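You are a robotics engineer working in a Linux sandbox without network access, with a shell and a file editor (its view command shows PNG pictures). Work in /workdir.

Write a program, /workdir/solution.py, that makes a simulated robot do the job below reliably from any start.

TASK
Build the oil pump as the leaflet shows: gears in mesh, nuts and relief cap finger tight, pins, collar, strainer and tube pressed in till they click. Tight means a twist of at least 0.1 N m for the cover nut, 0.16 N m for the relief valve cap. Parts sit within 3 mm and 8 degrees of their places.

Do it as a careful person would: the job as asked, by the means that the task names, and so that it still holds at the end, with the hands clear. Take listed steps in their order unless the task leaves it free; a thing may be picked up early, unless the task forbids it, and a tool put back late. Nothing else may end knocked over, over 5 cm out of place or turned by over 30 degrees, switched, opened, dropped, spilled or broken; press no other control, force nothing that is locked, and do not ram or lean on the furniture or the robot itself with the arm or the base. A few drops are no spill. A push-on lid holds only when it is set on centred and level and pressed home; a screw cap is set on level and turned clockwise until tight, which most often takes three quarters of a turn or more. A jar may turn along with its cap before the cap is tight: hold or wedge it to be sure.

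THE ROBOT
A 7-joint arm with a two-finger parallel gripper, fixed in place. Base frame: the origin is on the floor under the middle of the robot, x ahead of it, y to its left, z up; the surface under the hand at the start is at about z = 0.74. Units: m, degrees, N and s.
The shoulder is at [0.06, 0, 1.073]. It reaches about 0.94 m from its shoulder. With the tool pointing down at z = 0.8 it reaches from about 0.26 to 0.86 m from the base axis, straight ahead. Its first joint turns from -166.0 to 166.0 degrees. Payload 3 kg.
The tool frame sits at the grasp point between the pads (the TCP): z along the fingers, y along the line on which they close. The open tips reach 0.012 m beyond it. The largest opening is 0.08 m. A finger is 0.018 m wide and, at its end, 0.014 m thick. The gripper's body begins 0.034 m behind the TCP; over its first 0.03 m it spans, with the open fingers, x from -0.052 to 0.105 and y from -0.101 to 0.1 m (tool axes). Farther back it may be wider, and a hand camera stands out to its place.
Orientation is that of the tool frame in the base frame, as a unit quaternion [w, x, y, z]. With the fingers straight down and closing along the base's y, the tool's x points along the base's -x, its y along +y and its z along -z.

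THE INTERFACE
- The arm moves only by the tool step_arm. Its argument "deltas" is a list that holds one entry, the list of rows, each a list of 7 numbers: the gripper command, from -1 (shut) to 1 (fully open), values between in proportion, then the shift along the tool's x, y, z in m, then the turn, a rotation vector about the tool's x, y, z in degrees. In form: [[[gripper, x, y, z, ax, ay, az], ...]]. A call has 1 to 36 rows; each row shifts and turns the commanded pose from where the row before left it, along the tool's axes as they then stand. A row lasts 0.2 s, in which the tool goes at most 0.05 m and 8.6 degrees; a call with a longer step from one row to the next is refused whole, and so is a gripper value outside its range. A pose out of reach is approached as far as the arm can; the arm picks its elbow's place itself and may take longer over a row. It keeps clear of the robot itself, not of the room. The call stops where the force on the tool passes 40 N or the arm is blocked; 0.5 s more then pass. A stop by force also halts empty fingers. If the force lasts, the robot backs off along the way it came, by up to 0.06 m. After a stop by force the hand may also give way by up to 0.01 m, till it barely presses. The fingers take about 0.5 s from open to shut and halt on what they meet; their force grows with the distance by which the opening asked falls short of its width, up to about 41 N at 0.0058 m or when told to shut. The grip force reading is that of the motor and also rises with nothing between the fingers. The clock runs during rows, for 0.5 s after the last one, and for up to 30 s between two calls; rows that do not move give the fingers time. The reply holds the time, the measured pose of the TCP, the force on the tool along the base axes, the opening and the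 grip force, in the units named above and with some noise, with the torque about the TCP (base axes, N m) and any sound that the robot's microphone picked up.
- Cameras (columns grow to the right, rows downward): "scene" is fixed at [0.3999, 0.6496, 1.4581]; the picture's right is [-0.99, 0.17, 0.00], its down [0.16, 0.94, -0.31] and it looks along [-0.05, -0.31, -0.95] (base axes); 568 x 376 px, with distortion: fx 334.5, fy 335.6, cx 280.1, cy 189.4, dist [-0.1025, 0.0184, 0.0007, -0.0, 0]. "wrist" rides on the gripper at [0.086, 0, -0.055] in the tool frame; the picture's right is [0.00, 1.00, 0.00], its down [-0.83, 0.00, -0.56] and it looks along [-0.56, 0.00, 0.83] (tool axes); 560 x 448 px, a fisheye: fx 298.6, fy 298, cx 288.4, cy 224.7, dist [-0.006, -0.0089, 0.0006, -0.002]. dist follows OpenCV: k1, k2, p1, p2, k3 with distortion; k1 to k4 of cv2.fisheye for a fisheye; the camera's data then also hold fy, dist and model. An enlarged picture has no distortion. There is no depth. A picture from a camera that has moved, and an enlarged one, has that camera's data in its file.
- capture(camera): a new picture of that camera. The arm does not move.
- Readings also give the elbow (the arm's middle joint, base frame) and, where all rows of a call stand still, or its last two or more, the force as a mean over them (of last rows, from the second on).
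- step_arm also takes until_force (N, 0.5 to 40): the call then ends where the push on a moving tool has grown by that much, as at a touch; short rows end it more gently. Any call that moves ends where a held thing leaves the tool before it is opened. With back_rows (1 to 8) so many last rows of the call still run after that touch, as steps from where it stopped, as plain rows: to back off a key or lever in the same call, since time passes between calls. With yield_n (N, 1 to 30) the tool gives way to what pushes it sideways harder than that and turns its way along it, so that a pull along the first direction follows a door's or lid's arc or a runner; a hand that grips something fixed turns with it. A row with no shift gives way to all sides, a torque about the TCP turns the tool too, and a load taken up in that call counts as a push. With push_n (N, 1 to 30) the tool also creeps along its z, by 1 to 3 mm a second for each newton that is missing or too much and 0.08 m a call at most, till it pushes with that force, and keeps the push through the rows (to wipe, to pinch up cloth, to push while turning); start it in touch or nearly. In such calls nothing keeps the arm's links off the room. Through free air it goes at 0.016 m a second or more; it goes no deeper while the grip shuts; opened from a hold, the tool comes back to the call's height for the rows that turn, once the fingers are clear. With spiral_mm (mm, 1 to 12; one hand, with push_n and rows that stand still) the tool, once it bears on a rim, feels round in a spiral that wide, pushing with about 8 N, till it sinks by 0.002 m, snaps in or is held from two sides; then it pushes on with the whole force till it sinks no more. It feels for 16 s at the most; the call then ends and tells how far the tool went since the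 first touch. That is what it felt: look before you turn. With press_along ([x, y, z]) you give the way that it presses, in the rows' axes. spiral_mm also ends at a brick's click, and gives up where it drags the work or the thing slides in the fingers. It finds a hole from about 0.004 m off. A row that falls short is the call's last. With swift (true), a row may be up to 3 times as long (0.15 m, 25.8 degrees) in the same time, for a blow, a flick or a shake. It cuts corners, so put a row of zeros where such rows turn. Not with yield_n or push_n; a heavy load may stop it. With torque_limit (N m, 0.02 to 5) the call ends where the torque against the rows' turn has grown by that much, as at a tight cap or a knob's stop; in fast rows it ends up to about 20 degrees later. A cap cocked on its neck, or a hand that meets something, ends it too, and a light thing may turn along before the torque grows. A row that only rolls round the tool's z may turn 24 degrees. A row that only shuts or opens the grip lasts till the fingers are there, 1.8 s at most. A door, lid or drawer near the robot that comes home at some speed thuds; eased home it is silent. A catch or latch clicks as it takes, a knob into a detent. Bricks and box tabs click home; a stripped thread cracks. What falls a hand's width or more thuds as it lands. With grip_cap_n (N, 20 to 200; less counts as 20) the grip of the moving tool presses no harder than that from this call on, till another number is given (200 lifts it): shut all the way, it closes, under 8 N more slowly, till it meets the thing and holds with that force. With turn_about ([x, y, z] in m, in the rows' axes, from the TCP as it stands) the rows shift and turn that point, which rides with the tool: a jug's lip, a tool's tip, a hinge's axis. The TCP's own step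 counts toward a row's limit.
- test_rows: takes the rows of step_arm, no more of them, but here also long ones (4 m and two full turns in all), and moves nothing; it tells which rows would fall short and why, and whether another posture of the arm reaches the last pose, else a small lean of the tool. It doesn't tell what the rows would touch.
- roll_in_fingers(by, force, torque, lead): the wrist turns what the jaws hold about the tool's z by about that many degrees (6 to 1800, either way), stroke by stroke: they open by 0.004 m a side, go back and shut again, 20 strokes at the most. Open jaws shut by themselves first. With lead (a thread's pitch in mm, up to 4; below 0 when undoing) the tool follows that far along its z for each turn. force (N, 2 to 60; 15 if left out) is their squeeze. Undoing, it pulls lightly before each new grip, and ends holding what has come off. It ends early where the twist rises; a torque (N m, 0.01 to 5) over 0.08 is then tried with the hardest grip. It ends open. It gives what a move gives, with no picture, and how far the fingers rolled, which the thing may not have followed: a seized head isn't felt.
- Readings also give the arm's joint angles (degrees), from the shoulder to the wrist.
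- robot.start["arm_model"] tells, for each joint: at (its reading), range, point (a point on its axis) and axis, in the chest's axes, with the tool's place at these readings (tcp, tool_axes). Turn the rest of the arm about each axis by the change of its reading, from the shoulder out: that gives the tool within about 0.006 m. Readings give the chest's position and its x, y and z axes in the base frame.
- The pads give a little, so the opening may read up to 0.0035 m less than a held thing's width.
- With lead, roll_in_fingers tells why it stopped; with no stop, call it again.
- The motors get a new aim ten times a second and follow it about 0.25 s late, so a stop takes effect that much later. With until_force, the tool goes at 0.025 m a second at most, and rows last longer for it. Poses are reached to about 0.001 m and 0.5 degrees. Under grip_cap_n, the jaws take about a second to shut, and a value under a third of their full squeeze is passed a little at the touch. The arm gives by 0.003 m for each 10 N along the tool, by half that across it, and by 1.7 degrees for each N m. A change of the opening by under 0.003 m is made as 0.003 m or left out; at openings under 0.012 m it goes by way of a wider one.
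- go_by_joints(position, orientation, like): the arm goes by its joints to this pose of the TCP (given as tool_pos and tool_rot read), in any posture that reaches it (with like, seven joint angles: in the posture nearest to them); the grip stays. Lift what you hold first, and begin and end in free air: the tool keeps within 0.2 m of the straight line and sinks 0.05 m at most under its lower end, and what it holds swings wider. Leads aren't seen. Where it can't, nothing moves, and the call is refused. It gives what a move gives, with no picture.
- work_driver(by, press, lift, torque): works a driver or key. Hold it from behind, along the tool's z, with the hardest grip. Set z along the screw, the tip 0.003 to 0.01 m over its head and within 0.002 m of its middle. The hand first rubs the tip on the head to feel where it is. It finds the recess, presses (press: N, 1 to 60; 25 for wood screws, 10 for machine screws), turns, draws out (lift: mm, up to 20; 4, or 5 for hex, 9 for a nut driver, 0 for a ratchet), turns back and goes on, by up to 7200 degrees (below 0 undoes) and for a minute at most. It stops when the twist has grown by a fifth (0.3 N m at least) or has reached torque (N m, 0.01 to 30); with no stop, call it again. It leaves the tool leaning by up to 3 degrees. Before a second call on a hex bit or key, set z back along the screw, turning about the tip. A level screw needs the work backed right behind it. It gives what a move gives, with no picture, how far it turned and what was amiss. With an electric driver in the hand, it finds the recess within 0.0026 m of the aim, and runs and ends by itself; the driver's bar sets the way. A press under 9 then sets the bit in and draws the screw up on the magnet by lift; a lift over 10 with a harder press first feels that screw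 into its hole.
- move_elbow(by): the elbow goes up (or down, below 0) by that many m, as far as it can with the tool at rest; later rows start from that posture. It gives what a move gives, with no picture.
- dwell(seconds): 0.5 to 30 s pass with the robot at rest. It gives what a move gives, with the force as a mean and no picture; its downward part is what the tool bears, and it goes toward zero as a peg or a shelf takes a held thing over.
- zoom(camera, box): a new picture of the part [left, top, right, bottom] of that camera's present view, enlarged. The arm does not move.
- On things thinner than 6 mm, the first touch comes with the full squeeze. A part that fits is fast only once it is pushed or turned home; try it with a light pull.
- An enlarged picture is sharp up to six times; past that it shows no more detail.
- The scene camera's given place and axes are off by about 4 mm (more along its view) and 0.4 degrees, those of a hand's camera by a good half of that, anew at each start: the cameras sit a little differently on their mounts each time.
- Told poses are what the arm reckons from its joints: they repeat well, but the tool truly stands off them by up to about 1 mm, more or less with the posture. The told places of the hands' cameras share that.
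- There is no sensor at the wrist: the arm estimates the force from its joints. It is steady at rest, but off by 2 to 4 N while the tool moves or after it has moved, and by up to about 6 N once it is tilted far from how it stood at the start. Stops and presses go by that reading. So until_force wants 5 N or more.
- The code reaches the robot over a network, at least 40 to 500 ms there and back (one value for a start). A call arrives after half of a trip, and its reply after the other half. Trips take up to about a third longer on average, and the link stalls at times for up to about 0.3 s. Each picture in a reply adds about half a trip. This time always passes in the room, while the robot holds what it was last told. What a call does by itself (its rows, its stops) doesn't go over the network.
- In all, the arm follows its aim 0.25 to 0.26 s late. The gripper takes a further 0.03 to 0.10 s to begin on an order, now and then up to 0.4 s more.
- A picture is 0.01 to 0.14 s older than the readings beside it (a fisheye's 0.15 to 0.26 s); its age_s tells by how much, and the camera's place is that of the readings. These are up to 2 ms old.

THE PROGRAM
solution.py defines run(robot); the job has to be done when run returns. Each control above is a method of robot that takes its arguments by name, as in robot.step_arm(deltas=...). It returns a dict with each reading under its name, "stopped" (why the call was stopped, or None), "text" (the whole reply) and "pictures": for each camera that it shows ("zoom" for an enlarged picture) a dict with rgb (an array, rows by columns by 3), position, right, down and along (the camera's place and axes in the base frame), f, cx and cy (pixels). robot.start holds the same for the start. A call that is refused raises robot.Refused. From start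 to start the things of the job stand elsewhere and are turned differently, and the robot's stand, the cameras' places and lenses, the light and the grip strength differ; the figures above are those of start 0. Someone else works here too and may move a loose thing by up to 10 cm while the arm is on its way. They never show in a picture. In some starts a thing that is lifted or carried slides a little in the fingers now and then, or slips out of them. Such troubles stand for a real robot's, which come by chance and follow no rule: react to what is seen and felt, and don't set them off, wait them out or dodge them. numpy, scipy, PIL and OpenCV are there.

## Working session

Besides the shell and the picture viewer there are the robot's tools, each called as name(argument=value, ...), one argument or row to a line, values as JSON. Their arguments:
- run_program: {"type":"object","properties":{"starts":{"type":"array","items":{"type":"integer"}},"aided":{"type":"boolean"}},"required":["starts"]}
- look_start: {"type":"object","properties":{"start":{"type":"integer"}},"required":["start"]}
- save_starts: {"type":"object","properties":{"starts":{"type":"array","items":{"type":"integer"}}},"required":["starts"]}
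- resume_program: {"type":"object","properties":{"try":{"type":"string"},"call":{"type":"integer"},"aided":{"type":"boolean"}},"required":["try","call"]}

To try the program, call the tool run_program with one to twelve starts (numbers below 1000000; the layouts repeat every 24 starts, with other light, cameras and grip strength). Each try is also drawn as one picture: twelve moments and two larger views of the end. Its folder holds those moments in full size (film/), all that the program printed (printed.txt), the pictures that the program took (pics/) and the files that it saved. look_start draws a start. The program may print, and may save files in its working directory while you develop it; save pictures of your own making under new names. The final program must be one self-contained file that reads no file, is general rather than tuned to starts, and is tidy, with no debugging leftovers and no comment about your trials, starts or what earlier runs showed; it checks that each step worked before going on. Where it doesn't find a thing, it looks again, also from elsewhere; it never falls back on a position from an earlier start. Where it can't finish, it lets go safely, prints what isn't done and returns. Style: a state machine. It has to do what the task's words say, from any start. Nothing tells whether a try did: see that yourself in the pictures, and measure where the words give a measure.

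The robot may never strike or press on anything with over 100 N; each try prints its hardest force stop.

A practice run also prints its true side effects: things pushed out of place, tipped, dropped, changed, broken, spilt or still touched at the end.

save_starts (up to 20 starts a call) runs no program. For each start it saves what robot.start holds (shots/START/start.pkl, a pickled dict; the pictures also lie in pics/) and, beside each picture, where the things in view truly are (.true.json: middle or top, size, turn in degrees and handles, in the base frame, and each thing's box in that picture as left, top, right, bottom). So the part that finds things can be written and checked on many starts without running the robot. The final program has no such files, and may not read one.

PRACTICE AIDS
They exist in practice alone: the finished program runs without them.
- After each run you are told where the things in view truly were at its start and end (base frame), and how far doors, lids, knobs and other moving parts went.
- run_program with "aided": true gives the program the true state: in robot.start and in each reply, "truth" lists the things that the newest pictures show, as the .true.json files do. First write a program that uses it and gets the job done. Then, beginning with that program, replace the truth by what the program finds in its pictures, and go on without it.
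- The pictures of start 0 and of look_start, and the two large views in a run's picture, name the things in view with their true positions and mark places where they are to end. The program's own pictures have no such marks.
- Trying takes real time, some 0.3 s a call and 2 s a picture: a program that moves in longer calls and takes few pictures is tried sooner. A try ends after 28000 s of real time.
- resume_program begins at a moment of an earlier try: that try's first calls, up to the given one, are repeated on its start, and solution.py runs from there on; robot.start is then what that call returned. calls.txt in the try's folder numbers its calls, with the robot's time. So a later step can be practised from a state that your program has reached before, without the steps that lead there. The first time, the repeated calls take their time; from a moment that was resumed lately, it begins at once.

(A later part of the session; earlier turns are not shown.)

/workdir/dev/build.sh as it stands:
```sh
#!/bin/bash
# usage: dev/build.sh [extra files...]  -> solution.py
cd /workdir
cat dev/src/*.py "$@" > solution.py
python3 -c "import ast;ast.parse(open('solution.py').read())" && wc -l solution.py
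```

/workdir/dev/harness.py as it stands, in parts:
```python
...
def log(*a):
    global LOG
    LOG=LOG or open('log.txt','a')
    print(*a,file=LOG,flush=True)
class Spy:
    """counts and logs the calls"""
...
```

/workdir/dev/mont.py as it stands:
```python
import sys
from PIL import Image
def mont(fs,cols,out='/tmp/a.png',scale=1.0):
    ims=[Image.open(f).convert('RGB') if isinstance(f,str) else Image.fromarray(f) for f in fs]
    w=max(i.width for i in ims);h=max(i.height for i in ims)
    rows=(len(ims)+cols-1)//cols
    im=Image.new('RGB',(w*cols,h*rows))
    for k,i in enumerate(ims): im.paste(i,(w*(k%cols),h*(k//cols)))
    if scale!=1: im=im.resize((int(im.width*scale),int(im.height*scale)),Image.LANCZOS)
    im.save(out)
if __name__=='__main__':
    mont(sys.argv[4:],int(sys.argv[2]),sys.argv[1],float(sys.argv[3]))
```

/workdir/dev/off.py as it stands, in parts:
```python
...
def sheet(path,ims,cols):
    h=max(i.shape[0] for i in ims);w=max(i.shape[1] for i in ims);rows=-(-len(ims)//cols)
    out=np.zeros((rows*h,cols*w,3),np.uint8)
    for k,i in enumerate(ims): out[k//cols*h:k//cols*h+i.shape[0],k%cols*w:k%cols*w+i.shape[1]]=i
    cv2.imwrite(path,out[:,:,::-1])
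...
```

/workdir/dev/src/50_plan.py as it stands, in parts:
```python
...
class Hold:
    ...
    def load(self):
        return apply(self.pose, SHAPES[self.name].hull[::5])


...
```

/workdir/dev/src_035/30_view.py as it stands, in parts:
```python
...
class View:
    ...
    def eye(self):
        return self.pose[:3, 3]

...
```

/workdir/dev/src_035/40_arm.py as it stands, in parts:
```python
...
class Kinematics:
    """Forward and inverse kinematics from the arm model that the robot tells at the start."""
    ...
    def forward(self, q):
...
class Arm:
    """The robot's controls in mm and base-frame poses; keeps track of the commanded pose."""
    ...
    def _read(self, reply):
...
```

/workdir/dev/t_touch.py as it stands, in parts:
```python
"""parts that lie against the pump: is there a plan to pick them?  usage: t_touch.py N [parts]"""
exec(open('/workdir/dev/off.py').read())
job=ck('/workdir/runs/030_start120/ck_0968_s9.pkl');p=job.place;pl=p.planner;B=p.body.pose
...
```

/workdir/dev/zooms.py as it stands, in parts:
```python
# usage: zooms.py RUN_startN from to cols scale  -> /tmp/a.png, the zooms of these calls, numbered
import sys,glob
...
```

```bash
cd /workdir; cat dev/src/55_scene.py
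```

```text
# ---------------------------------------------------------------- moving about and looking

BENCH = 740.0
NO_LOAD = np.empty((0, 3))


class Workplace:
    """What is known of the bench, and the moves and looks that rest on it."""

    def __init__(self, arm):
        self.arm, self.kinematics = arm, arm.kinematics
        self.ground = self.space = self.planner = self.body = self.hold = None
        self.furniture = []     # the leaflet and the boards
        self.loose = []         # the parts that lie about
        self.fitted = []        # the parts on the pump, with their poses in the body's frame
        self.ruled_out = []     # finds that a closer look did not bear out

    @property
    def pump(self):
        return [self.body] + [Thing(part.name, self.body.pose @ part.pose) for part in self.fitted] if self.body else []

    def things(self, but=None):
        return [thing for thing in self.furniture + self.pump + self.loose if thing is not but]

    def held(self, view):
        return [Thing(self.hold.name, view.tool @ self.hold.pose)] if self.hold else []

    def hiders(self, view, but=None):
        """What may be in the way of a look at the pump, as (shape, pose)."""
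        things = self.pump + self.held(view) + hand_things(view.tool, view.opening)
        return [(thing.shape, thing.pose) for thing in things if thing.name != but]

    def map_bench(self, ground, unknown=0):
        self.ground, self.space = ground, Space(ground, self.kinematics, unknown)
        self.planner = Planner(self.space)

    def travel(self, tool, joints):
        """Goes to a pose in free air by a way that is clear."""
        arm, space = self.arm, self.space
        space.fill(self.things())
        aside, turned = np.hypot(*(tool - arm.aim)[:2, 3]), np.linalg.norm(rotation_vector(tool @ inverse(arm.aim)))
        if aside > 10 or turned > 10:
            load, opening = self.hold.load if self.hold else NO_LOAD, max(arm.opening, arm.asked)
            for spare in (8, 50, 100):
                first, last = (raised(T, max(space.travel_rise(T, opening, load) + spare, 0)) for T in (arm.aim, tool))
                arm.expect_arrival(arm.move(first))
                end = self.kinematics.solve(last, joints, 0)
                way = end is not None and self.planner.way(arm.joints, end, opening, load)
                if way:
                    break
            else:
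                self.planner.failed.append(tool)
                raise Trouble('there is no clear way for the arm')
            stops = [self.kinematics.forward(q)[0] for q in way[:-1]] + [last]
            arm.expect_arrival(all(map(arm.jump, stops, way)))
        arm.expect_arrival(arm.move(tool))

    def hover(self, stance, height):
        """Goes to that height over a stance."""
        tool = raised(stance.tool, height)
        joints = self.kinematics.solve(tool, stance.joints, 0)
        self.travel(tool, stance.joints if joints is None else joints)

    def viewpoints(self, point, distance, sides):
        """Options (cost, tool, None) that show the point from that far, for each side (yaw, elevation)."""
        for yaw, elevation in sides:
            R = tool_down(yaw, 60 - elevation)[:3, :3]
            eye = point + distance * (np.cos(np.radians(elevation)) * level(yaw) + np.sin(np.radians(elevation)) * Z)
            yield (90 - elevation) / 40, pose(R, eye - R @ self.arm.camera.mount[:3, 3]), None

    def look(self, point, distance, size, sides=tuple(itertools.product(range(0, 360, 30), (88, 74, 60)))):
        """A view of size mm around the point, from the handiest of the sides; None if the arm reaches none."""
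        self.space.fill(self.things())
        options = [o for o in self.viewpoints(point, distance, sides) if self.space.travel_rise(o[1], 80, NO_LOAD) < 0]
        for stance in self.planner.stances(options, self.arm.joints, 12)[:1]:
            self.travel(stance.tool, stance.joints)
            return self.snap(point, size)
        return None

    def snap(self, point, size):
        self.arm.rest()
        return self.arm.picture(point, size)

    def overview(self, point):
        """A wide view from high above; needs no map."""
        options = self.viewpoints(point, 560, itertools.product(range(0, 360, 30), (88, 76)))
        stances = [Stance(tool, q, cost + self.kinematics.strain(q) + np.abs(q - self.arm.joints).max() / 200)
                   for cost, tool, _ in options for q in self.kinematics.postures(tool)]
        if stances:
            stance = min(stances, key=lambda stance: stance.cost)
            self.arm.jump(stance.tool, stance.joints)
        return self.snap(point, 1100)

    def bench_axes(self):
        """The middle of the mat's front edge, and the directions along that edge and away from the robot."""
        outline = np.c_[self.ground.outline, np.full(4, self.ground.table)]
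        edges = [(a + b) / 2 for a, b in zip(outline, np.roll(outline, 1, axis=0))]
        front = min(edges, key=lambda middle: np.hypot(*middle[:2]))
        away = unit(outline.mean(0) - front)
        return front, np.cross(Z, away), away

    def find_furniture(self):
        """Finds the mat, the leaflet and the body in wide views."""
        arm = self.arm
        arm.move(raised(arm.aim, max(BENCH + 380 - arm.aim[2, 3], 0)))
        ahead = heading(arm.tool[:3, 3] - self.kinematics.shoulder)
        views = [self.overview(self.kinematics.shoulder * [1, 1, 0] + 580 * level(ahead) + BENCH * Z)]
        self.ground = Ground(BENCH, views)
        front, along, away = self.bench_axes()
        middle = front + 230 * away - along * (front @ along)
        points = sorted((middle + side * along for side in (-240, 0, 280)),
                        key=lambda point: np.linalg.norm(point - arm.tool[:3, 3]))
        views += [self.overview(point) for point in points[1:]]
        self.map_bench(Ground(BENCH, views), unknown=95)
        self.furniture, self.body = [], None
        leaflet = find_large('leaflet', views, [], self.ground)
        self.furniture = [leaflet] if leaflet else []
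        self.body = find_large('body', views, self.furniture, self.ground)
        expect(self.body, 'the pump body is not to be seen')
        return views

    def calibrate_camera(self):
        """Corrects the camera from close views of the body, and measures the bench's height by it."""
        centre, views = self.body.centre, []
        outward = heading(centre - self.kinematics.shoulder)
        for yaw, elevation, distance in ((270, 70, 280), (20, 80, 300), (90, 80, 300), (180, 62, 240)):
            sides = [(outward + yaw + offset, elevation) for offset in (0, 25, -25)]
            views += filter(None, [self.look(centre, distance, 210, sides)])
        self.arm.set_opening(PAD_GAP)
        pads = self.snap(apply(self.arm.tool, [0, 0, -5]), 80)
        self.arm.set_opening(80)
        self.body = Thing('body', calibrate(self.arm.camera, self.body.pose, views, pads))
        self.ground.table = self.body.pose[2, 3]

    def tiles(self, rows=(110, 310)):
        """Views that cover the bench in reach, one after the other."""
        front, along, away = self.bench_axes()
        front -= along * (front @ along)
        sides = np.arange(-480, 601, 180)[::int(np.sign(-self.arm.tool[:3, 3] @ along)) or 1]
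        for k, depth in enumerate(rows):
            for side in sides[::1 if k % 2 == 0 else -1]:
                point = front + depth * away + side * along
                if self.ground.margin(point) > 0 and np.hypot(*(point - self.kinematics.shoulder)[:2]) < 920:
                    yield from filter(None, [self.look(point, 440, 380)])

    def survey(self):
        """Finds all that is on the bench."""
        overviews = self.find_furniture()
        self.calibrate_camera()
        tiles = list(self.tiles())
        self.furniture = [climb(self.ground.lower(leaflet), [Evidence(v, [], self.ground) for v in overviews + tiles])
                          for leaflet in self.furniture]
        boards = max((self.find_boards(names, overviews, tiles) for names in itertools.permutations(BOARDS)),
                     key=lambda boards: sum(board.quality for board in boards))
        self.furniture += boards
        self.ground.lay(boards + [self.body])
        for _ in range(2):
            self.loose += detect(self.missing(seat.name for seat in SEATS), tiles, self.things(), self.ground)
        self.map_bench(self.ground)

    def find_boards(self, names, overviews, tiles):
        """The boards, found in that order in the wide views and fitted to the closer ones either way round."""
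        boards = []
        for name in names:
            known = self.things() + boards
            rough = find_large(name, overviews, known, self.ground)
            if rough:
                evidences = [Evidence(view, known, self.ground) for view in tiles if view.sees(rough.centre, -60)]
                hiders = {evidence.view: evidence.hiders() for evidence in evidences}
                poses = [relocate(rough.shape, rough.pose @ turn(Z, flip), list(hiders), 21, 8, hiders.get)
                         for flip in (0, 180)]
                boards.append(max((judge(Thing(name, T), evidences) for T in poses), key=lambda board: board.quality))
        return boards

    def follow_body(self):
        """Measures the body's place anew from where the hand is; tells whether it was still about there."""
        view = self.snap(self.body.centre, 200)
        hiders = self.hiders(view, but='body')
        T = relocate(self.body.shape, self.body.pose, [view], 4, 1.5, lambda _: hiders)
        if edge_support(self.body.shape, T, [view], lambda _: hiders) > 0.55:
            self.body.pose = T
            return True
        return False

    def find_body_again(self):
        view = self.look(self.body.centre, 440, 420)
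        body = view and find_large('body', [view], self.furniture + self.held(view), self.ground)
        expect(body, 'the pump body is not to be seen')
        poses = [relocate(body.shape, T, [view], 10, 5) for T in (self.body.pose, body.pose)]
        self.body = Thing('body', max(poses, key=lambda T: edge_support(body.shape, T, [view])))
        self.ground.lay(self.ground.boards + [self.body])

    def looks_round(self, point, distance, size, turns, elevations=(80, 68)):
        """Views of a point from sides that lie these turns from the present one, or as near to them as may be."""
        for yaw in heading(self.arm.tool[:3, 0]) + np.array(turns):
            tries = (itertools.product(yaw + np.array(offsets), elevations)
                     for offsets in ((0, 25, -25), (50, -50, 80, -80), (110, -110, 145, -145, 180)))
            yield from itertools.islice(filter(None, (self.look(point, distance, size, sides) for sides in tries)), 1)

    def missing(self, needed):
        return list((Counter(needed) - Counter(thing.name for thing in self.loose)).elements())

    def take_stock(self, views, needed):
        """Forgets the parts whose places the views show bare, and finds those of the needed ones that are missing."""
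        for evidence in (Evidence(view, self.furniture + self.pump, self.ground) for view in views):
            self.loose = [thing for thing in self.loose if not evidence.denies(thing)]
        for ways in (attitudes, leanings):
            self.loose += detect(self.missing(needed), views, self.things(), self.ground, self.ruled_out, ways=ways)

    def check_top(self, base, needed):
        """Looks for missing parts beside these things and on them; gives what may lie on them, however doubtful."""
        if not (base and self.missing(needed)):
            return []
        views = list(self.looks_round(base[0].centre, 290, 290, (0, 90, 180, 270)))
        self.take_stock(views, needed)
        finds = [find_on_top(name, views, base, self.ground) for name in sorted(set(self.missing(needed)))]
        finds = [part for part in finds if part.quality > 0.2 and not among(part, self.ruled_out)]
        self.loose += [part for part in finds if part.quality > 0.3]
        return finds

    def hunt(self, needed, last_seen):
        """Looks for missing parts: where one was last seen, at the pump, all over, on the cover, then for all anew."""
        self.ground.lay(self.ground.boards + self.pump)
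        for distance, size in ((240, 170), (380, 340)):
            if last_seen is not None and self.missing(needed):
                point = np.r_[last_seen[:2], self.ground.table + 10]
                self.take_stock(list(self.looks_round(point, distance, size, (0, 100))), needed)
        doubtful = self.check_top(self.pump, needed)
        if self.missing(needed):
            self.take_stock(list(self.tiles((50, 210, 370))), needed)
        doubtful += self.check_top([part for part in self.loose if part.name == 'cover'], needed)
        if needed[0] not in (part.name for part in self.loose):
            tiles = list(self.tiles())
            self.loose = detect(needed, tiles, self.furniture + self.pump, self.ground, self.ruled_out, least=0.4)
            for part in sorted(doubtful, key=lambda part: -part.quality):
                if part.name in self.missing(needed):
                    self.loose.append(part)
```

save_starts(
  starts=[12,13,14,15,16,17,18,19,20,21,22,23,44,68,92,116,140,164,188,212],
)

```text
shots/12: start.pkl, pics/000_scene.true.json, pics/000_wrist.true.json
shots/13: start.pkl, pics/000_scene.true.json, pics/000_wrist.true.json
shots/14: start.pkl, pics/000_scene.true.json, pics/000_wrist.true.json
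shots/15: start.pkl, pics/000_scene.true.json, pics/000_wrist.true.json
shots/16: start.pkl, pics/000_scene.true.json, pics/000_wrist.true.json
shots/17: start.pkl, pics/000_scene.true.json, pics/000_wrist.true.json
shots/18: start.pkl, pics/000_scene.true.json, pics/000_wrist.true.json
shots/19: start.pkl, pics/000_scene.true.json, pics/000_wrist.true.json
shots/20: start.pkl, pics/000_scene.true.json, pics/000_wrist.true.json
shots/21: start.pkl, pics/000_scene.true.json, pics/000_wrist.true.json
shots/22: start.pkl, pics/000_scene.true.json, pics/000_wrist.true.json
shots/23: start.pkl, pics/000_scene.true.json, pics/000_wrist.true.json
shots/44: start.pkl, pics/000_scene.true.json, pics/000_wrist.true.json
shots/68: start.pkl, pics/000_scene.true.json, pics/000_wrist.true.json
shots/92: start.pkl, pics/000_scene.true.json, pics/000_wrist.true.json
shots/116: start.pkl, pics/000_scene.true.json, pics/000_wrist.true.json
shots/140: start.pkl, pics/000_scene.true.json, pics/000_wrist.true.json
shots/164: start.pkl, pics/000_scene.true.json, pics/000_wrist.true.json
shots/188: start.pkl, pics/000_scene.true.json, pics/000_wrist.true.json
shots/212: start.pkl, pics/000_scene.true.json, pics/000_wrist.true.json
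```

```bash
cd /workdir; cat > /tmp/st.py <<'E'
import pickle,glob,numpy as np
np.set_printoptions(precision=2,suppress=True,linewidth=200)
for n in sorted((int(d.split('/')[1]) for d in glob.glob('shots/*')),key=lambda n:(n%24,n)):
    s=pickle.load(open(f'shots/{n}/start.pkl','rb'));p=s['pictures']['scene']
    print(n,n%24,np.round(s['joint angles']),'elbow',np.array(s['elbow']),'tool',np.array(s['tool_pos']),'cam',np.array(p['position']))
print(s.keys());print(s['text'])
print(s['arm_model'])
E
python /tmp/st.py; grep -l "robot's body" runs/*/log.txt runs/*/printed.txt | head -40
```

```text
0 0 [ 78.  -5.   4. 132.   0.  53.  81.] elbow [0.07 0.05 1.4 ] tool [0.13 0.49 1.02] cam [0.4  0.65 1.46]
1 1 [ 66. -10.  23. 138.   5.  51.  85.] elbow [0.04 0.03 1.4 ] tool [0.07 0.47 1.02] cam [0.22 0.5  1.46]
2 2 [  4. -28.   1. 142.   0.  66.   5.] elbow [-0.01 -0.    1.39] tool [0.46 0.03 1.1 ] cam [0.4  0.65 1.46]
3 3 [ 20. -32.   2. 150.   1.  62.  21.] elbow [-0.04 -0.03  1.38] tool [0.4  0.14 1.07] cam [0.22 0.65 1.3 ]
4 4 [ 25. -34.  -4. 154.  -3.  59.  22.] elbow [-0.04 -0.05  1.38] tool [0.39 0.12 1.05] cam [0.4  0.5  1.46]
5 5 [ 54.  -4.   0. 123.   0.  62.  55.] elbow [0.09 0.05 1.39] tool [0.36 0.43 1.08] cam [ 0.4  -0.65  1.46]
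6 6 [ 45. -16.   0. 141.   0.  54.  45.] elbow [ 0.05 -0.    1.4 ] tool [0.37 0.31 1.04] cam [0.05 0.65 1.46]
7 7 [ 67. -30.   0. 156.   0.  54.  67.] elbow [ 0.02 -0.08  1.39] tool [0.2  0.33 1.02] cam [0.4  0.5  1.46]
8 8 [ 75. -21.   8. 140.   3.  60.  81.] elbow [ 0.04 -0.03  1.4 ] tool [0.11 0.43 1.07] cam [0.4  0.65 1.46]
9 9 [ 66.  -3.   2. 121.   0.  62.  68.] elbow [0.08 0.06 1.39] tool [0.26 0.49 1.08] cam [ 0.4  -0.5   1.46]
10 10 [ 17. -13.   0. 144.   0.  50.  17.] elbow [0.07 0.   1.4 ] tool [0.48 0.13 1.01] cam [0.05 0.65 1.46]
11 11 [ 48. -22.  44. 134.  17.  63.  83.] elbow [-0.02 -0.01  1.39] tool [0.01 0.46 1.08] cam [ 0.4  -0.5   1.46]
12 12 [ 77. -14.   0. 140.   0.  55.  77.] elbow [0.06 0.   1.4 ] tool [0.16 0.44 1.04] cam [ 0.4  -0.65  1.46]
13 13 [ 65. -17.   0. 135.   0.  62.  66.] elbow [ 0.05 -0.01  1.4 ] tool [0.24 0.41 1.09] cam [0.4  0.65 1.3 ]
14 14 [ 72. -32.  15. 147.   9.  64.  81.] elbow [ 0.01 -0.09  1.38] tool [0.07 0.37 1.08] cam [0.05 0.65 1.46]
15 15 [ 52. -18.   0. 135.   0.  63.  52.] elbow [ 0.05 -0.02  1.4 ] tool [0.33 0.35 1.09] cam [0.05 0.65 1.3 ]
16 16 [ 26. -36.  -3. 150.  -2.  65.  24.] elbow [-0.04 -0.05  1.38] tool [0.39 0.14 1.08] cam [0.4  0.65 1.46]
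17 17 [ 80.   2.   1. 124.   0.  54.  81.] elbow [0.07 0.09 1.39] tool [0.14 0.53 1.02] cam [0.4  0.65 1.46]
18 18 [ 46.  -9.   2. 127.   0.  61.  47.] elbow [0.08 0.03 1.4 ] tool [0.4  0.37 1.08] cam [0.05 0.5  1.46]
19 19 [ 50.  -8.   1. 136.   0.  51.  51.] elbow [0.08 0.03 1.4 ] tool [0.36 0.37 1.01] cam [ 0.4  -0.65  1.46]
20 20 [ 67. -29.   1. 151.   1.  58.  68.] elbow [ 0.03 -0.07  1.39] tool [0.2  0.35 1.05] cam [0.4  0.65 1.3 ]
44 20 [ 55. -38.  63. 139.  37.  66.  95.] elbow [-0.1  -0.09  1.34] tool [-0.19  0.37  1.04] cam [0.4  0.65 1.3 ]
68 20 [ 97. -15.  15. 140.   5.  55. 109.] elbow [ 0.04 -0.01  1.4 ] tool [-0.11  0.41  1.04] cam [0.05 0.65 1.46]
92 20 [ 80.  -1.   0. 126.   0.  56.  80.] elbow [0.07 0.07 1.39] tool [0.15 0.52 1.04] cam [0.4  0.65 1.46]
116 20 [ 59.  -6.   0. 124.   0.  61.  59.] elbow [0.09 0.05 1.4 ] tool [0.32 0.44 1.07] cam [0.22 0.65 1.46]
140 20 [ 58.  -2.   0. 125.   0.  58.  58.] elbow [0.1  0.06 1.39] tool [0.34 0.45 1.05] cam [0.05 0.65 1.46]
164 20 [ 52.  -4.   0. 124.   0.  60.  52.] elbow [0.1  0.05 1.39] tool [0.38 0.41 1.06] cam [0.4  0.65 1.3 ]
188 20 [ 32. -20.   1. 138.   0.  63.  33.] elbow [ 0.03 -0.02  1.4 ] tool [0.42 0.24 1.09] cam [0.4  0.5  1.46]
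212 20 [ 59.  -3.   1. 122.   0.  61.  60.] elbow [0.09 0.06 1.39] tool [0.32 0.46 1.07] cam [0.05 0.65 1.46]
21 21 [ 64. -15.  25. 141.   8.  53.  84.] elbow [0.03 0.01 1.4 ] tool [0.07 0.45 1.02] cam [0.4  0.5  1.46]
22 22 [ 48.  -2.   1. 128.   0.  54.  49.] elbow [0.11 0.06 1.39] tool [0.4  0.39 1.02] cam [ 0.4  -0.5   1.46]
23 23 [ 60. -10.   1. 132.   0.  58.  61.] elbow [0.07 0.03 1.4 ] tool [0.3  0.42 1.06] cam [ 0.4  -0.65  1.3 ]
dict_keys(['stopped', 'text', 'time_s', 'tool_pos', 'tool_rot', 'ft_force', 'ft_torque', 'opening', 'grip_force', 'joint angles', 'elbow', 'chest position', 'chest axes', 'pictures', 'arm_model'])
time_s: 0.0
tool_pos: [0.2968, 0.4233, 1.0569]
tool_rot: [0.0, -0.001, 1.0, 0.0]
ft_force: [0.0, 0.0, 0.0]
ft_torque: [0.0, 0.0, 0.0]
opening: 0.0801
grip_force: 0.1
joint angles: [60.2, -9.7, 0.6, 131.8, 0.1, 57.8, 60.7]
elbow: [0.0731, 0.025, 1.3978]
chest position: [-0.0, 0.0001, 1.0729]
chest axes: [[1.0, 0.0, 0.0], [0.0, 1.0, 0.0], [0.0, 0.0, 1.0]]
{'at': [60.17, -9.69, 0.61, 131.84, 0.08, 57.84, 60.65], 'range': [[-164.0, 164.0], [-99.0, 99.0], [-164.0, 164.0], [6.0, 174.0], [-164.0, 164.0], [-33.0, 179.0], [-209.0, 119.0]], 'point': [[0.06, 0.0, 0.0], [0.06, 0.0, 0.0], [0.0335, -0.0462, 0.3115], [0.0732, 0.0248, 0.3254], [0.2536, 0.3467, 0.1909], [0.2536, 0.3467, 0.1909], [0.2967, 0.4235, 0.0839]], 'axis': [[0.0, 0.0, 1.0], [-0.8675, 0.4974, 0.0], [-0.0837, -0.1461, 0.9857], [-0.8727, 0.4883, -0.0018], [0.4142, 0.7384, -0.5322], [-0.8723, 0.489, -0.0006], [0.0006, -0.0002, -1.0]], 'slides': [False, False, False, False, False, False, False], 'tcp': [0.2968, 0.4234, -0.0161], 'tool_axes': [[-1.0, -0.0014, -0.0006], [-0.0014, 1.0, -0.0002], [0.0006, -0.0002, -1.0]]}
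runs/037_start44/log.txt
runs/035_start20/printed.txt
```

```bash
cd /workdir; cat > /tmp/st.py <<'E'
exec(open('/workdir/dev/off.py').read())
ims=[]
for n in (44,20,68,13,3,15,23,116,0,5,1,18):
    s=pickle.load(open(f'shots/{n}/start.pkl','rb'));p=s['pictures']['scene']
    im=np.clip(p['rgb'].astype(float)*1.6,0,255).astype(np.uint8).copy();cv2.putText(im,f"{n} {np.round(p['position'],2)}",(4,14),0,.5,(255,255,0));ims.append(im)
sheet('/tmp/a.png',ims,3)
E
python /tmp/st.py
```

```text
(no output)
```

View /tmp/a.png

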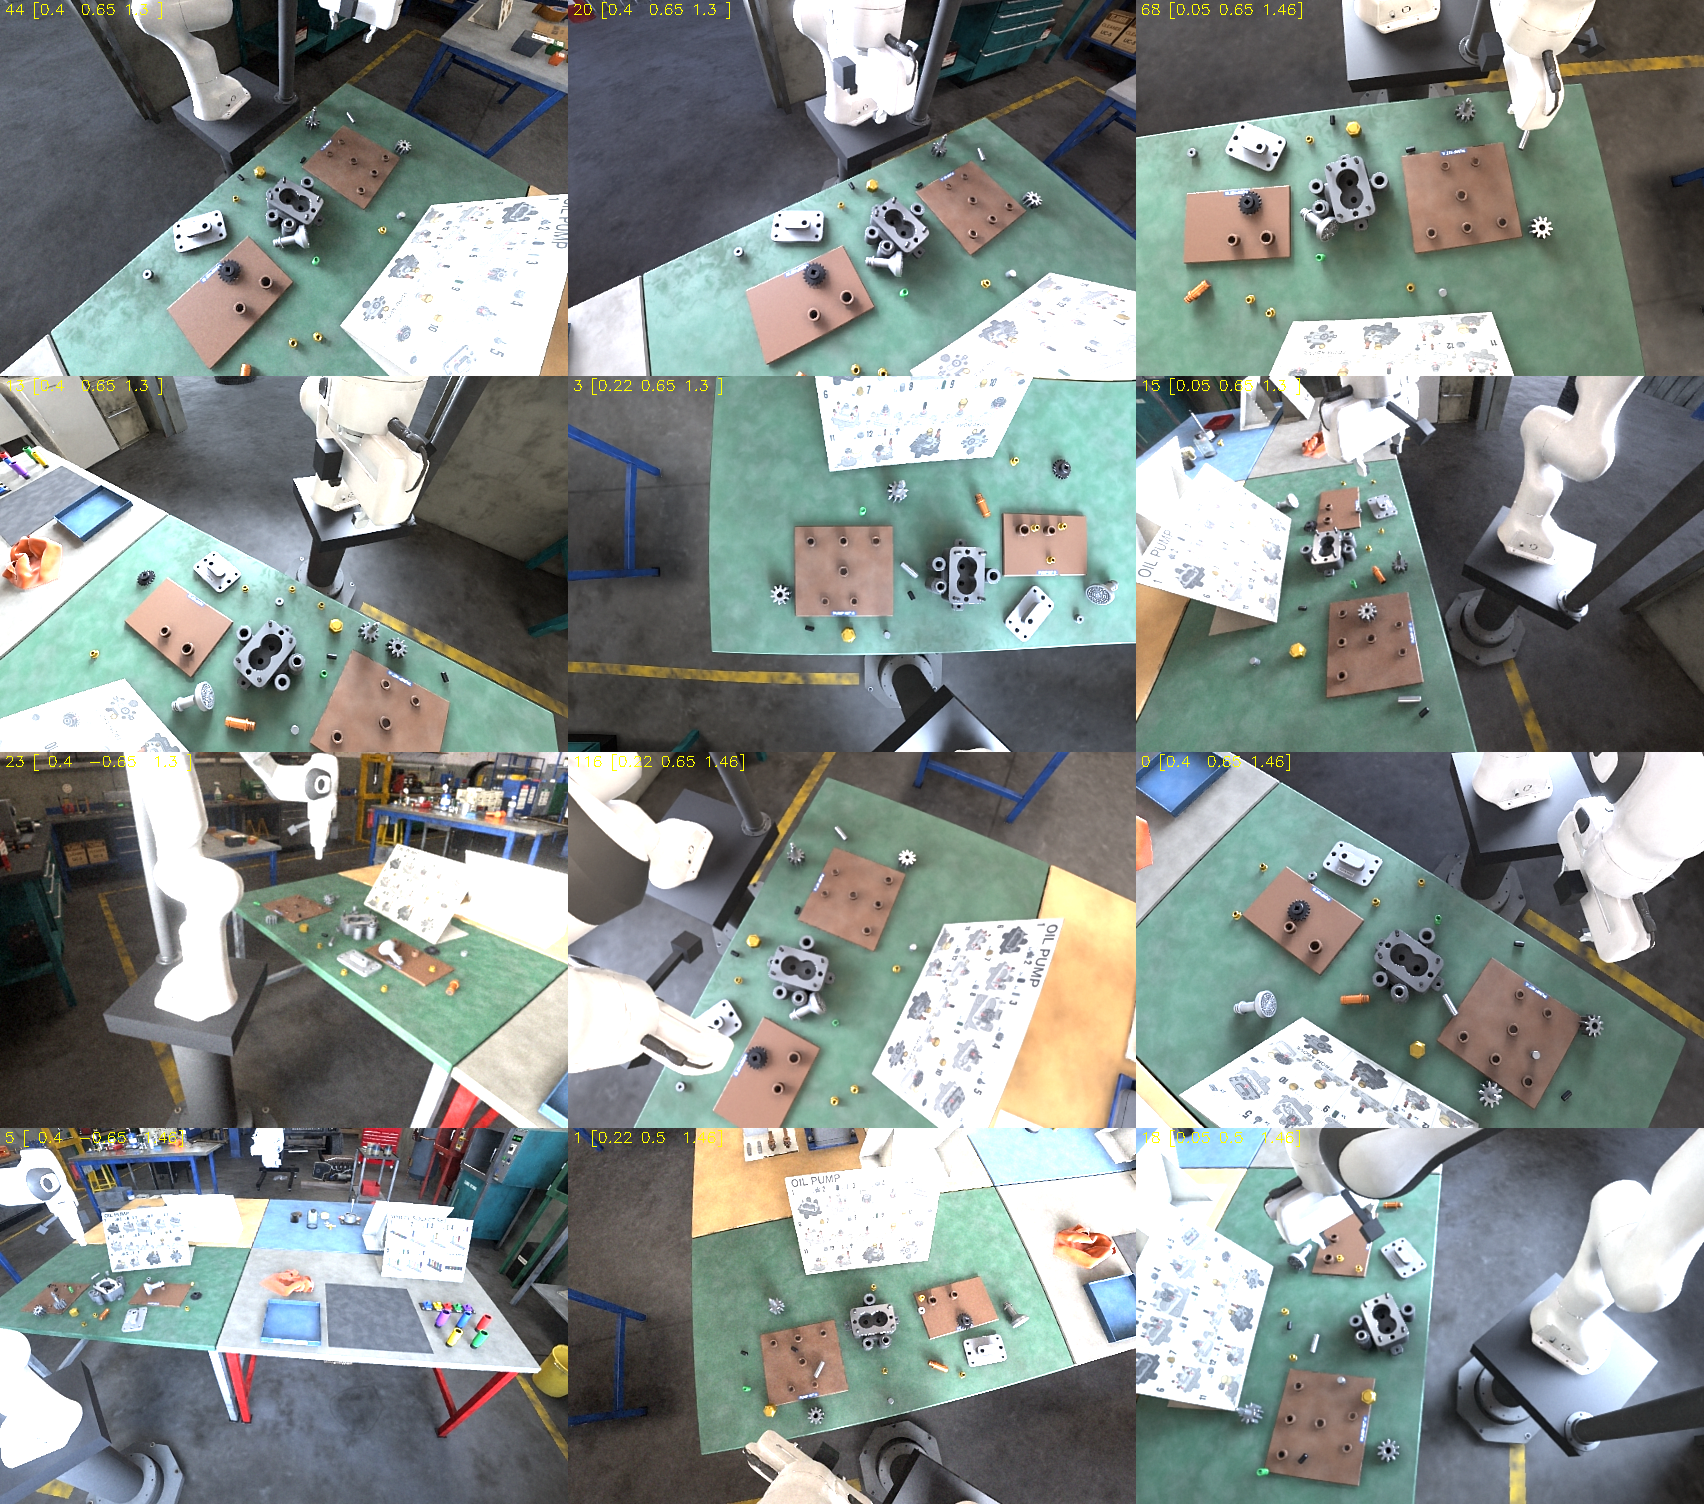

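```bash
cd /workdir; cat > /tmp/st.py <<'E'
exec(open('/workdir/dev/off.py').read())
def ray(p,u):
    K=np.array([[p['f'],0,p['cx']],[0,p['fy'],p['cy']],[0,0,1]]);x=cv2.undistortPoints(np.array([[u]],float),K,np.array(p['dist']))[0,0]
    return np.array(p['right'])*x[0]+np.array(p['down'])*x[1]+np.array(p['along'])
for n,u in ((44,(287,99)),(68,(1470-1136,48)),(15,(1573-1136,606-376)),(116,(755-568,824-752)),(18,(1547-1136,1436-1128)),(23,(168,958-752))):
    s=pickle.load(open(f'shots/{n}/start.pkl','rb'));p=s['pictures']['scene'];d=ray(p,u);c=np.array(p['position'])
    print(n,c+d*(0.745-c[2])/d[2])
s=pickle.load(open(f'shots/44/start.pkl','rb'));k=Kinematics(s);print(k.points)
E
python /tmp/st.py; grep -v REFUSED runs/037_start44/log.txt | grep -v "out of reach" | cut -c1-220 | head -40; cat dev/zooms.py; ls runs/037_start44 | head -20;  ls runs/037_start44/pics | wc -l
```

```text
44 [-0.16  0.17  0.74]
68 [-0.14  0.17  0.74]
15 [-0.17  0.18  0.74]
116 [-0.16  0.17  0.74]
18 [-0.11  0.24  0.74]
23 [-0.16  0.15  0.74]
[[  60.1    0.  1073.1]
 [  60.1    0.  1073.1]
 [ -52.6 -159.4 1321.6]
 [ -95.9  -93.  1344.6]
 [-177.7  278.8 1247.8]
 [-177.7  278.8 1247.8]
 [-185.3  366.5 1140.8]]
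[155 t178] step 0 survey -> SEARCH cpu 27.5 
      idler gear q0.79 at [-227.2  623.3  753.5] lean 0.3
      tube q0.52 at [533.  670.3 752.5] lean 93.3
      strainer q0.51 at [254.  550.  761.8] lean 76.7
      nut q0.81 at [ 68.8 713.4 746.9] lean 0.5
      nut q0.76 at [373.  730.9 746.9] lean 0.3
      nut q0.70 at [416.5 700.  746.9] lean 0.4
      plunger q0.78 at [  2.3 726.3 756.2] lean 1.0
      spring q0.69 at [252.3 627.1 755.6] lean 0.3
      missing ['pin', 'pin', 'spindle', 'drive gear', 'cover', 'nut', 'cap', 'sprocket', 'collar']
[338 t398] step 0 search -> CHOOSE cpu 28.9 
      idler gear q0.79 at [-227.2  623.3  753.5] lean 0.3
      tube q0.52 at [533.  670.3 752.5] lean 93.3
      strainer q0.51 at [254.  550.  761.8] lean 76.7
      nut q0.81 at [ 68.8 713.4 746.9] lean 0.5
      nut q0.76 at [373.  730.9 746.9] lean 0.3
      nut q0.70 at [416.5 700.  746.9] lean 0.4
      plunger q0.78 at [  2.3 726.3 756.2] lean 1.0
      spring q0.69 at [252.3 627.1 755.6] lean 0.3
      drive gear q0.61 at [-102.4  343.1  786.1] lean 0.3
      cover q0.86 at [390.4 356.6 754.1] lean 0.3
      sprocket q0.51 at [402.2 489.1 760.5] lean 2.4
      pin q0.59 at [204.5 315.7 747.3] lean 89.6
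      pin q0.55 at [ 31.5 411.  744.8] lean 89.2
      spindle q0.69 at [419.6 459.7 763.6] lean 73.3
      nut q0.73 at [263.  356.3 745.5] lean 4.7
      cap q0.87 at [156.  348.7 753.2] lean 0.3
      collar q0.63 at [549.9 350.  747.1] lean 0.1
      missing []
[338 t398] step 0 choose -> APPROACH cpu 1.3 pin q0.55 at [ 31.5 411.  744.8] lean 89.2 SHIFT joints [  94.   23.    0.  151.    0.    7. -117.]
 sight pin q0.55 at [ 31.5 411.  744.8] lean 89.2 -> pin q0.58 at [ 31.3 412.4 747.3] lean 89.8 truth [ 32. 412. 746.] yaw -82.0 tilt 90 {'foot_top_z': [0.738, 0.753]}
 sight pin q0.55 at [ 31.3 412.4 747.3] lean 89.8 -> pin q0.64 at [ 31.9 413.  747.3] lean 90.2 truth [ 32. 412. 746.] yaw -82.0 tilt 90 {'foot_top_z': [0.738, 0.753]}
[358 t439] step 0 approach -> GRASP cpu 0.6 
[364 t447] step 0 grasp -> SEARCH cpu 0.0 
[384 t471] step 0 search -> CHOOSE cpu 0.7 
      idler gear q0.79 at [-227.2  623.3  753.5] lean 0.3
      tube q0.52 at [533.  670.3 752.5] lean 93.3
      strainer q0.51 at [254.  550.  761.8] lean 76.7
      nut q0.81 at [ 68.8 713.4 746.9] lean 0.5
      nut q0.76 at [373.  730.9 746.9] lean 0.3
# usage: zooms.py RUN_startN from to cols scale  -> /tmp/a.png, the zooms of these calls, numbered
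import sys,glob
from PIL import Image,ImageDraw
run,a,b,cols,scale=sys.argv[1],int(sys.argv[2]),int(sys.argv[3]),int(sys.argv[4]),float(sys.argv[5])
calls=[l.split() for l in open(f'/workdir/runs/{run}/calls.txt')]
z=[(int(l[0]),l[1]) for l in calls if l[3]=='zoom']
fs=sorted(glob.glob(f'/workdir/runs/{run}/pics/*_zoom.png'),key=lambda f:int(f.split('/')[-1].split('_')[0]))
assert len(z)==len(fs),(len(z),len(fs))
sel=[(n,t,f) for (n,t),f in zip(z,fs) if a<=n<=b]
w=int(560*scale);im=Image.new('RGB',(w*cols,w*((len(sel)+cols-1)//cols)))
for k,(n,t,f) in enumerate(sel):
    i=Image.open(f).convert('RGB').resize((w,w),Image.LANCZOS);ImageDraw.Draw(i).text((3,3),f'{n} t{t}',fill=(255,255,0));im.paste(i,(w*(k%cols),w*(k//cols)))
im.save(sys.argv[6] if len(sys.argv)>6 else '/tmp/a.png');print(len(sel))
calls.txt
film
film.png
log.txt
o0348_sight.jpg
o0358_sight.jpg
o0394_sight.jpg
o0428_sight.jpg
o0431_sight.jpg
o0457_sight.jpg
o0460_sight.jpg
o0484_sight.jpg
o0489_sight.jpg
o0515_sight.jpg
o0518_sight.jpg
o0543_sight.jpg
o0549_sight.jpg
o0575_sight.jpg
o0578_sight.jpg
o0610_sight.jpg
216
```

```bash
cd /workdir
cat > dev/x_pole.py <<'E'

def run(robot):
    arm=Arm(Spy(robot));k=arm.kinematics;q0=arm.joints.copy()
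    def go(q):
        T=k.forward(q)[0];x,y,z,w=Rotation.from_matrix(T[:3,:3]).as_quat()
        try: r=arm._read(robot.go_by_joints(position=(T[:3,3]/1000).tolist(),like=np.array(q).tolist(),orientation=[float(v) for v in (w,x,y,z)]))
        except robot.Refused as e: return 'REFUSED '+str(e)[:100]
        arm.aim=arm.tool
        return f"ok {arm.joints} {r['stopped']} F {arm.force}"
    log('start',q0)
    for name,d in (('x+',[-.04,0,0]),('x-',[.04,0,0]),('y+',[0,.04,0]),('y-',[0,-.04,0]),('up',[0,0,-.04])):
        r=robot.test_rows(deltas=[[[1,*d,0,0,0]]*6]);log(name,r['text'])
    for j in range(7):
        for s in (4,-4,12,-12):
            r=go(q0+s*np.eye(7)[j]);log(j+1,s,r)
            if r.startswith('ok'): log('     back',go(q0))
E
dev/build.sh dev/harness.py dev/x_pole.py; python - <<'E'
exec(open('/workdir/dev/off.py').read())
for n in (23,44,5,9,11,12,19,22):
    s=pickle.load(open(f'shots/{n}/start.pkl','rb'));p=s['pictures']['scene']
    R=np.array([p['right'],p['down'],p['along']]);print(n,p.get('model'),[(z,(lambda c:(round(p['cx']+p['f']*c[0]/c[2]),round(p['cy']+p['f']*c[1]/c[2])))(R@(np.array([-.16,.17,z])-p['position']))) for z in (.74,1,1.2,1.4,1.6)])
E
```

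```text
2699 solution.py
23 radial [(0.74, (169, 204)), (1, (155, 128)), (1.2, (141, 54)), (1.4, (123, -38)), (1.6, (101, -156))]
44 radial [(0.74, (286, 98)), (1, (288, 19)), (1.2, (291, -94)), (1.4, (297, -342)), (1.6, (322, -1299))]
5 radial [(0.74, (-62, 305)), (1, (-181, 254)), (1.2, (-348, 183)), (1.4, (-705, 30)), (1.6, (-2008, -528))]
9 radial [(0.74, (248, 206)), (1, (243, 142)), (1.2, (237, 77)), (1.4, (230, -9)), (1.6, (221, -130))]
11 radial [(0.74, (131, 235)), (1, (104, 165)), (1.2, (76, 91)), (1.4, (38, -11)), (1.6, (-18, -161))]
12 radial [(0.74, (217, 189)), (1, (208, 131)), (1.2, (198, 74)), (1.4, (186, -2)), (1.6, (170, -103))]
19 radial [(0.74, (-6, 345)), (1, (-48, 271)), (1.2, (-88, 198)), (1.4, (-141, 104)), (1.6, (-211, -22))]
22 radial [(0.74, (-159, 492)), (1, (-257, 402)), (1.2, (-369, 300)), (1.4, (-539, 145)), (1.6, (-829, -120))]
```

run_program(
  starts=[44],
  aided=true,
)

```text
start 44: the program ran to its end; ended at 41 s after 54 calls; force stops 0; side effects: none; picture: runs/039_start44/film.png
truly, at the start (base frame, m): oil pump body middle [0.172, 0.495, 0.774], turned -81.0 degrees; idler gear middle [-0.229, 0.625, 0.752], turned -161.0 degrees; drive gear middle [-0.103, 0.344, 0.785], turned 62.0 degrees; pump cover middle [0.391, 0.358, 0.753], turned -29.0 degrees; relief plunger middle [0.002, 0.731, 0.751], turned 11.0 degrees; relief spring middle [0.251, 0.629, 0.755], turned 75.0 degrees; drive sprocket middle [0.405, 0.492, 0.756], turned -136.0 degrees; idler spindle middle [-0.234, 0.42, 0.747], turned -30.0 degrees; dowel pin middle [0.032, 0.412, 0.746], turned -82.0 degrees; dowel pin middle [0.205, 0.317, 0.746], turned -1.0 degrees; cover nut middle [0.068, 0.714, 0.746], turned -45.0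 degrees; cover nut middle [0.373, 0.733, 0.746], turned -103.0 degrees; cover nut middle [0.416, 0.701, 0.746], turned 109.0 degrees; cover nut middle [0.262, 0.358, 0.746], turned -2.0 degrees; relief valve cap middle [0.156, 0.35, 0.752], turned -148.0 degrees; retaining collar middle [0.55, 0.352, 0.746], turned -31.0 degrees
truly, at the end (base frame, m): oil pump body middle [0.172, 0.495, 0.774], turned -81.0 degrees; idler gear middle [-0.229, 0.625, 0.752], turned -161.0 degrees; drive gear middle [-0.103, 0.344, 0.785], turned 62.0 degrees; pump cover middle [0.391, 0.358, 0.753], turned -29.0 degrees; relief plunger middle [0.002, 0.731, 0.751], turned 11.0 degrees; relief spring middle [0.251, 0.629, 0.755], turned 75.0 degrees; drive sprocket middle [0.405, 0.492, 0.756], turned -136.0 degrees; idler spindle middle [-0.234, 0.42, 0.747], turned -30.0 degrees; dowel pin middle [0.032, 0.412, 0.746], turned -82.0 degrees; dowel pin middle [0.205, 0.317, 0.746], turned -1.0 degrees; cover nut middle [0.068, 0.714, 0.746], turned -45.0 degrees; cover nut middle [0.373, 0.733, 0.746], turned -103.0 degrees; cover nut middle [0.416, 0.701, 0.746], turned 109.0 degrees; cover nut middle [0.262, 0.358, 0.746], turned -2.0 degrees; relief valve cap middle [0.156, 0.35, 0.752], turned -148.0 degrees; retaining collar middle [0.55, 0.352, 0.746], turned -31.0 degrees
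```

```bash
cd /workdir; cat runs/038_start44/log.txt | cut -c1-400
```

```text
cat: runs/038_start44/log.txt: No such file or directory
```

```bash
cd /workdir; cat runs/039_start44/log.txt | cut -c1-500; python - <<'E'
exec(open('/workdir/dev/off.py').read())
ims=[]
for n in (9,11,12,19):
    s=pickle.load(open(f'shots/{n}/start.pkl','rb'));p=s['pictures']['scene']
    im=np.clip(p['rgb'].astype(float)*1.3,0,255).astype(np.uint8).copy();cv2.putText(im,f"{n} {np.round(p['position'],2)}",(4,370),0,.5,(255,255,0));ims.append(im)
sheet('/tmp/a.png',ims,2)
E
```

```text
start [ 54.7 -38.1  63.3 138.8  37.3  65.9  94.8]
x+ would fall short: row 4, 5, 6 (row 4: the arm would meet the robot's body; short by 0.03 m and 0.0 degrees; another posture of the arm reaches the last pose)
x- every row is in reach
y+ would fall short: row 6 (row 6: the arm would meet the robot's body; short by 0.039 m and 0.0 degrees; another posture of the arm reaches the last pose)
y- would fall short: row 1, 2, 3, 4, 5, 6 (row 1: the arm would meet the robot's body; short by 0.009 m and 0.0 degrees; no clear posture reaches the last pose from here)
up would fall short: row 5, 6 (row 5: the arm would meet the robot's body; short by 0.013 m and 0.0 degrees; no clear posture reaches the last pose from here; it does with the tool turned by [0.0, -15.0, 0.0] degrees about the base axes)
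1 4 ok [ 59.  -38.   63.2 138.9  37.1  65.6  94.7] None F [ 0.9  0.5 -0.6]
     back ok [ 55.  -37.9  63.1 138.9  37.1  65.7  94.8] None F [-1.1 -0.6  0.6]
1 -4 REFUSED it found no way there; nothing moved
1 12 ok [ 66.7 -38.1  63.4 138.8  37.3  65.8  95. ] None F [ 0.9 -0.2  1.5]
     back ok [ 54.9 -37.8  63.1 138.8  37.   65.7  94.8] None F [-0.3  1.6  0.2]
1 -12 REFUSED it found no way there; nothing moved
2 4 REFUSED it found no way there; nothing moved
2 -4 ok [ 54.8 -41.7  63.2 138.8  37.1  65.7  95. ] None F [-0.3  1.2  1. ]
     back ok [ 54.  -39.   63.9 138.7  37.9  66.3  94.4] None F [ 1.1  0.4 -0.3]
2 12 REFUSED it found no way there; nothing moved
2 -12 ok [ 54.7 -50.1  63.3 138.7  37.1  66.   95. ] None F [0.5 0.1 0. ]
     back ok [ 55.1 -38.   63.1 139.   37.2  65.6  95. ] None F [-0.1  0.4  0.7]
3 4 ok [ 55.1 -37.2  67.1 138.7  36.3  65.5  95.8] None F [-0.9  0.5  0.6]
     back ok [ 55.2 -37.8  63.  139.1  37.2  65.5  94.9] None F [0.  0.  0.3]
3 -4 REFUSED it found no way there; nothing moved
3 12 ok [ 54.9 -37.6  75.3 138.8  36.5  65.5  95.4] None F [ 0.8 -1.2 -0.3]
     back ok [ 54.8 -38.2  63.2 138.9  37.3  65.8  94.8] None F [0.1 0.7 0. ]
3 -12 REFUSED it found no way there; nothing moved
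4 4 ok [ 54.6 -38.   63.2 142.7  37.3  66.1  94.7] None F [ 0.4 -0.5  0.3]
     back ok [ 54.8 -38.   63.3 138.7  37.1  65.9  94.8] None F [ 0.3 -1.4  0.1]
4 -4 ok [ 55.  -38.   63.1 134.9  37.1  65.5  94.9] None F [-1.   0.3 -1. ]
     back ok [ 54.9 -37.9  63.1 139.   37.2  65.7  94.8] None F [-0.3 -0.9  0.5]
4 12 REFUSED it found no way there; nothing moved
4 -12 ok [ 55.2 -37.6  63.1 126.9  36.5  65.5  95.3] None F [-0.7  0.1  0. ]
     back ok [ 55.  -37.8  63.1 138.9  36.9  65.6  95. ] None F [-1.   0.8  0.6]
5 4 ok [ 55.1 -37.9  63.  139.   41.   65.6  95.1] None F [ 0.5  0.1 -0.2]
     back ok [ 54.3 -38.6  63.6 138.6  37.7  66.3  94.3] None F [-0.4 -0.2 -0.1]
5 -4 ok [ 54.7 -37.9  63.2 138.7  33.3  66.   94.9] None F [-0.8 -0.8 -0.4]
     back ok [ 54.9 -37.7  63.2 138.8  37.   65.7  95. ] None F [0.7 1.4 0.5]
5 12 ok [ 55.8 -37.1  62.6 139.   48.2  65.   95.3] None F [0.4 0.1 0.7]
     back ok [ 54.9 -37.8  63.  138.7  37.1  65.9  95. ] None F [-0.9 -1.   0.8]
5 -12 ok [ 54.8 -38.   63.2 138.9  25.2  65.9  94.8] None F [-0.9 -0.9 -1.7]
     back ok [ 55.  -38.   63.1 139.   37.2  65.6  94.8] None F [-0.7  0.2  1. ]
6 4 ok [ 54.6 -38.5  63.4 138.9  37.7  69.8  94.5] None F [ 0.3 -0.3  0.8]
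     back ok [ 54.9 -37.9  63.1 138.8  37.1  65.9  94.8] None F [0.  0.8 0.9]
6 -4 ok [ 54.4 -38.6  63.4 138.8  37.8  62.2  94.3] None F [-1.1  0.6  0.5]
     back ok [ 55.  -37.9  63.1 138.9  37.2  65.7  94.9] None F [-0.2 -0.5  1.5]
6 12 ok [ 55.1 -37.7  62.9 139.   37.   77.6  95. ] None F [-0.5 -0.1 -0.7]
     back ok [ 55.  -37.9  63.  138.9  37.2  65.8  94.8] None F [0.5 0.6 0.9]
6 -12 ok [ 54.7 -38.   63.2 138.7  37.1  53.9  94.9] None F [ 0.4 -1.1 -0.8]
     back ok [ 54.9 -37.8  63.1 138.8  37.1  65.9  94.9] None F [-0.4  0.3  0.1]
7 4 ok [ 54.3 -38.5  63.5 138.7  37.7  66.3  98.2] None F [-0.8 -0.3  0.4]
     back ok [ 54.9 -37.7  63.1 138.8  37.   65.9  94.7] None F [ 0.1  0.  -0.1]
7 -4 ok [ 54.9 -37.8  63.1 138.8  37.   65.9  91.2] None F [ 0.2  1.8 -0.2]
     back ok [ 54.3 -38.5  63.5 138.7  37.7  66.3  94.6] None F [-1.1 -0.3  0.3]
7 12 ok [ 54.  -38.9  63.8 138.7  38.1  66.4 106.2] None F [-0.1 -0.4 -0.4]
     back ok [ 55.  -37.6  63.1 138.8  36.9  65.7  95.1] None F [ 0.   1.3 -0.2]
7 -12 ok [ 55.  -37.6  63.1 138.8  36.9  65.8  82.9] None F [ 0.9 -0.3 -0.4]
     back ok [ 54.8 -37.9  63.2 138.8  37.2  65.9  95. ] None F [ 0.9 -1.4  0.9]
```

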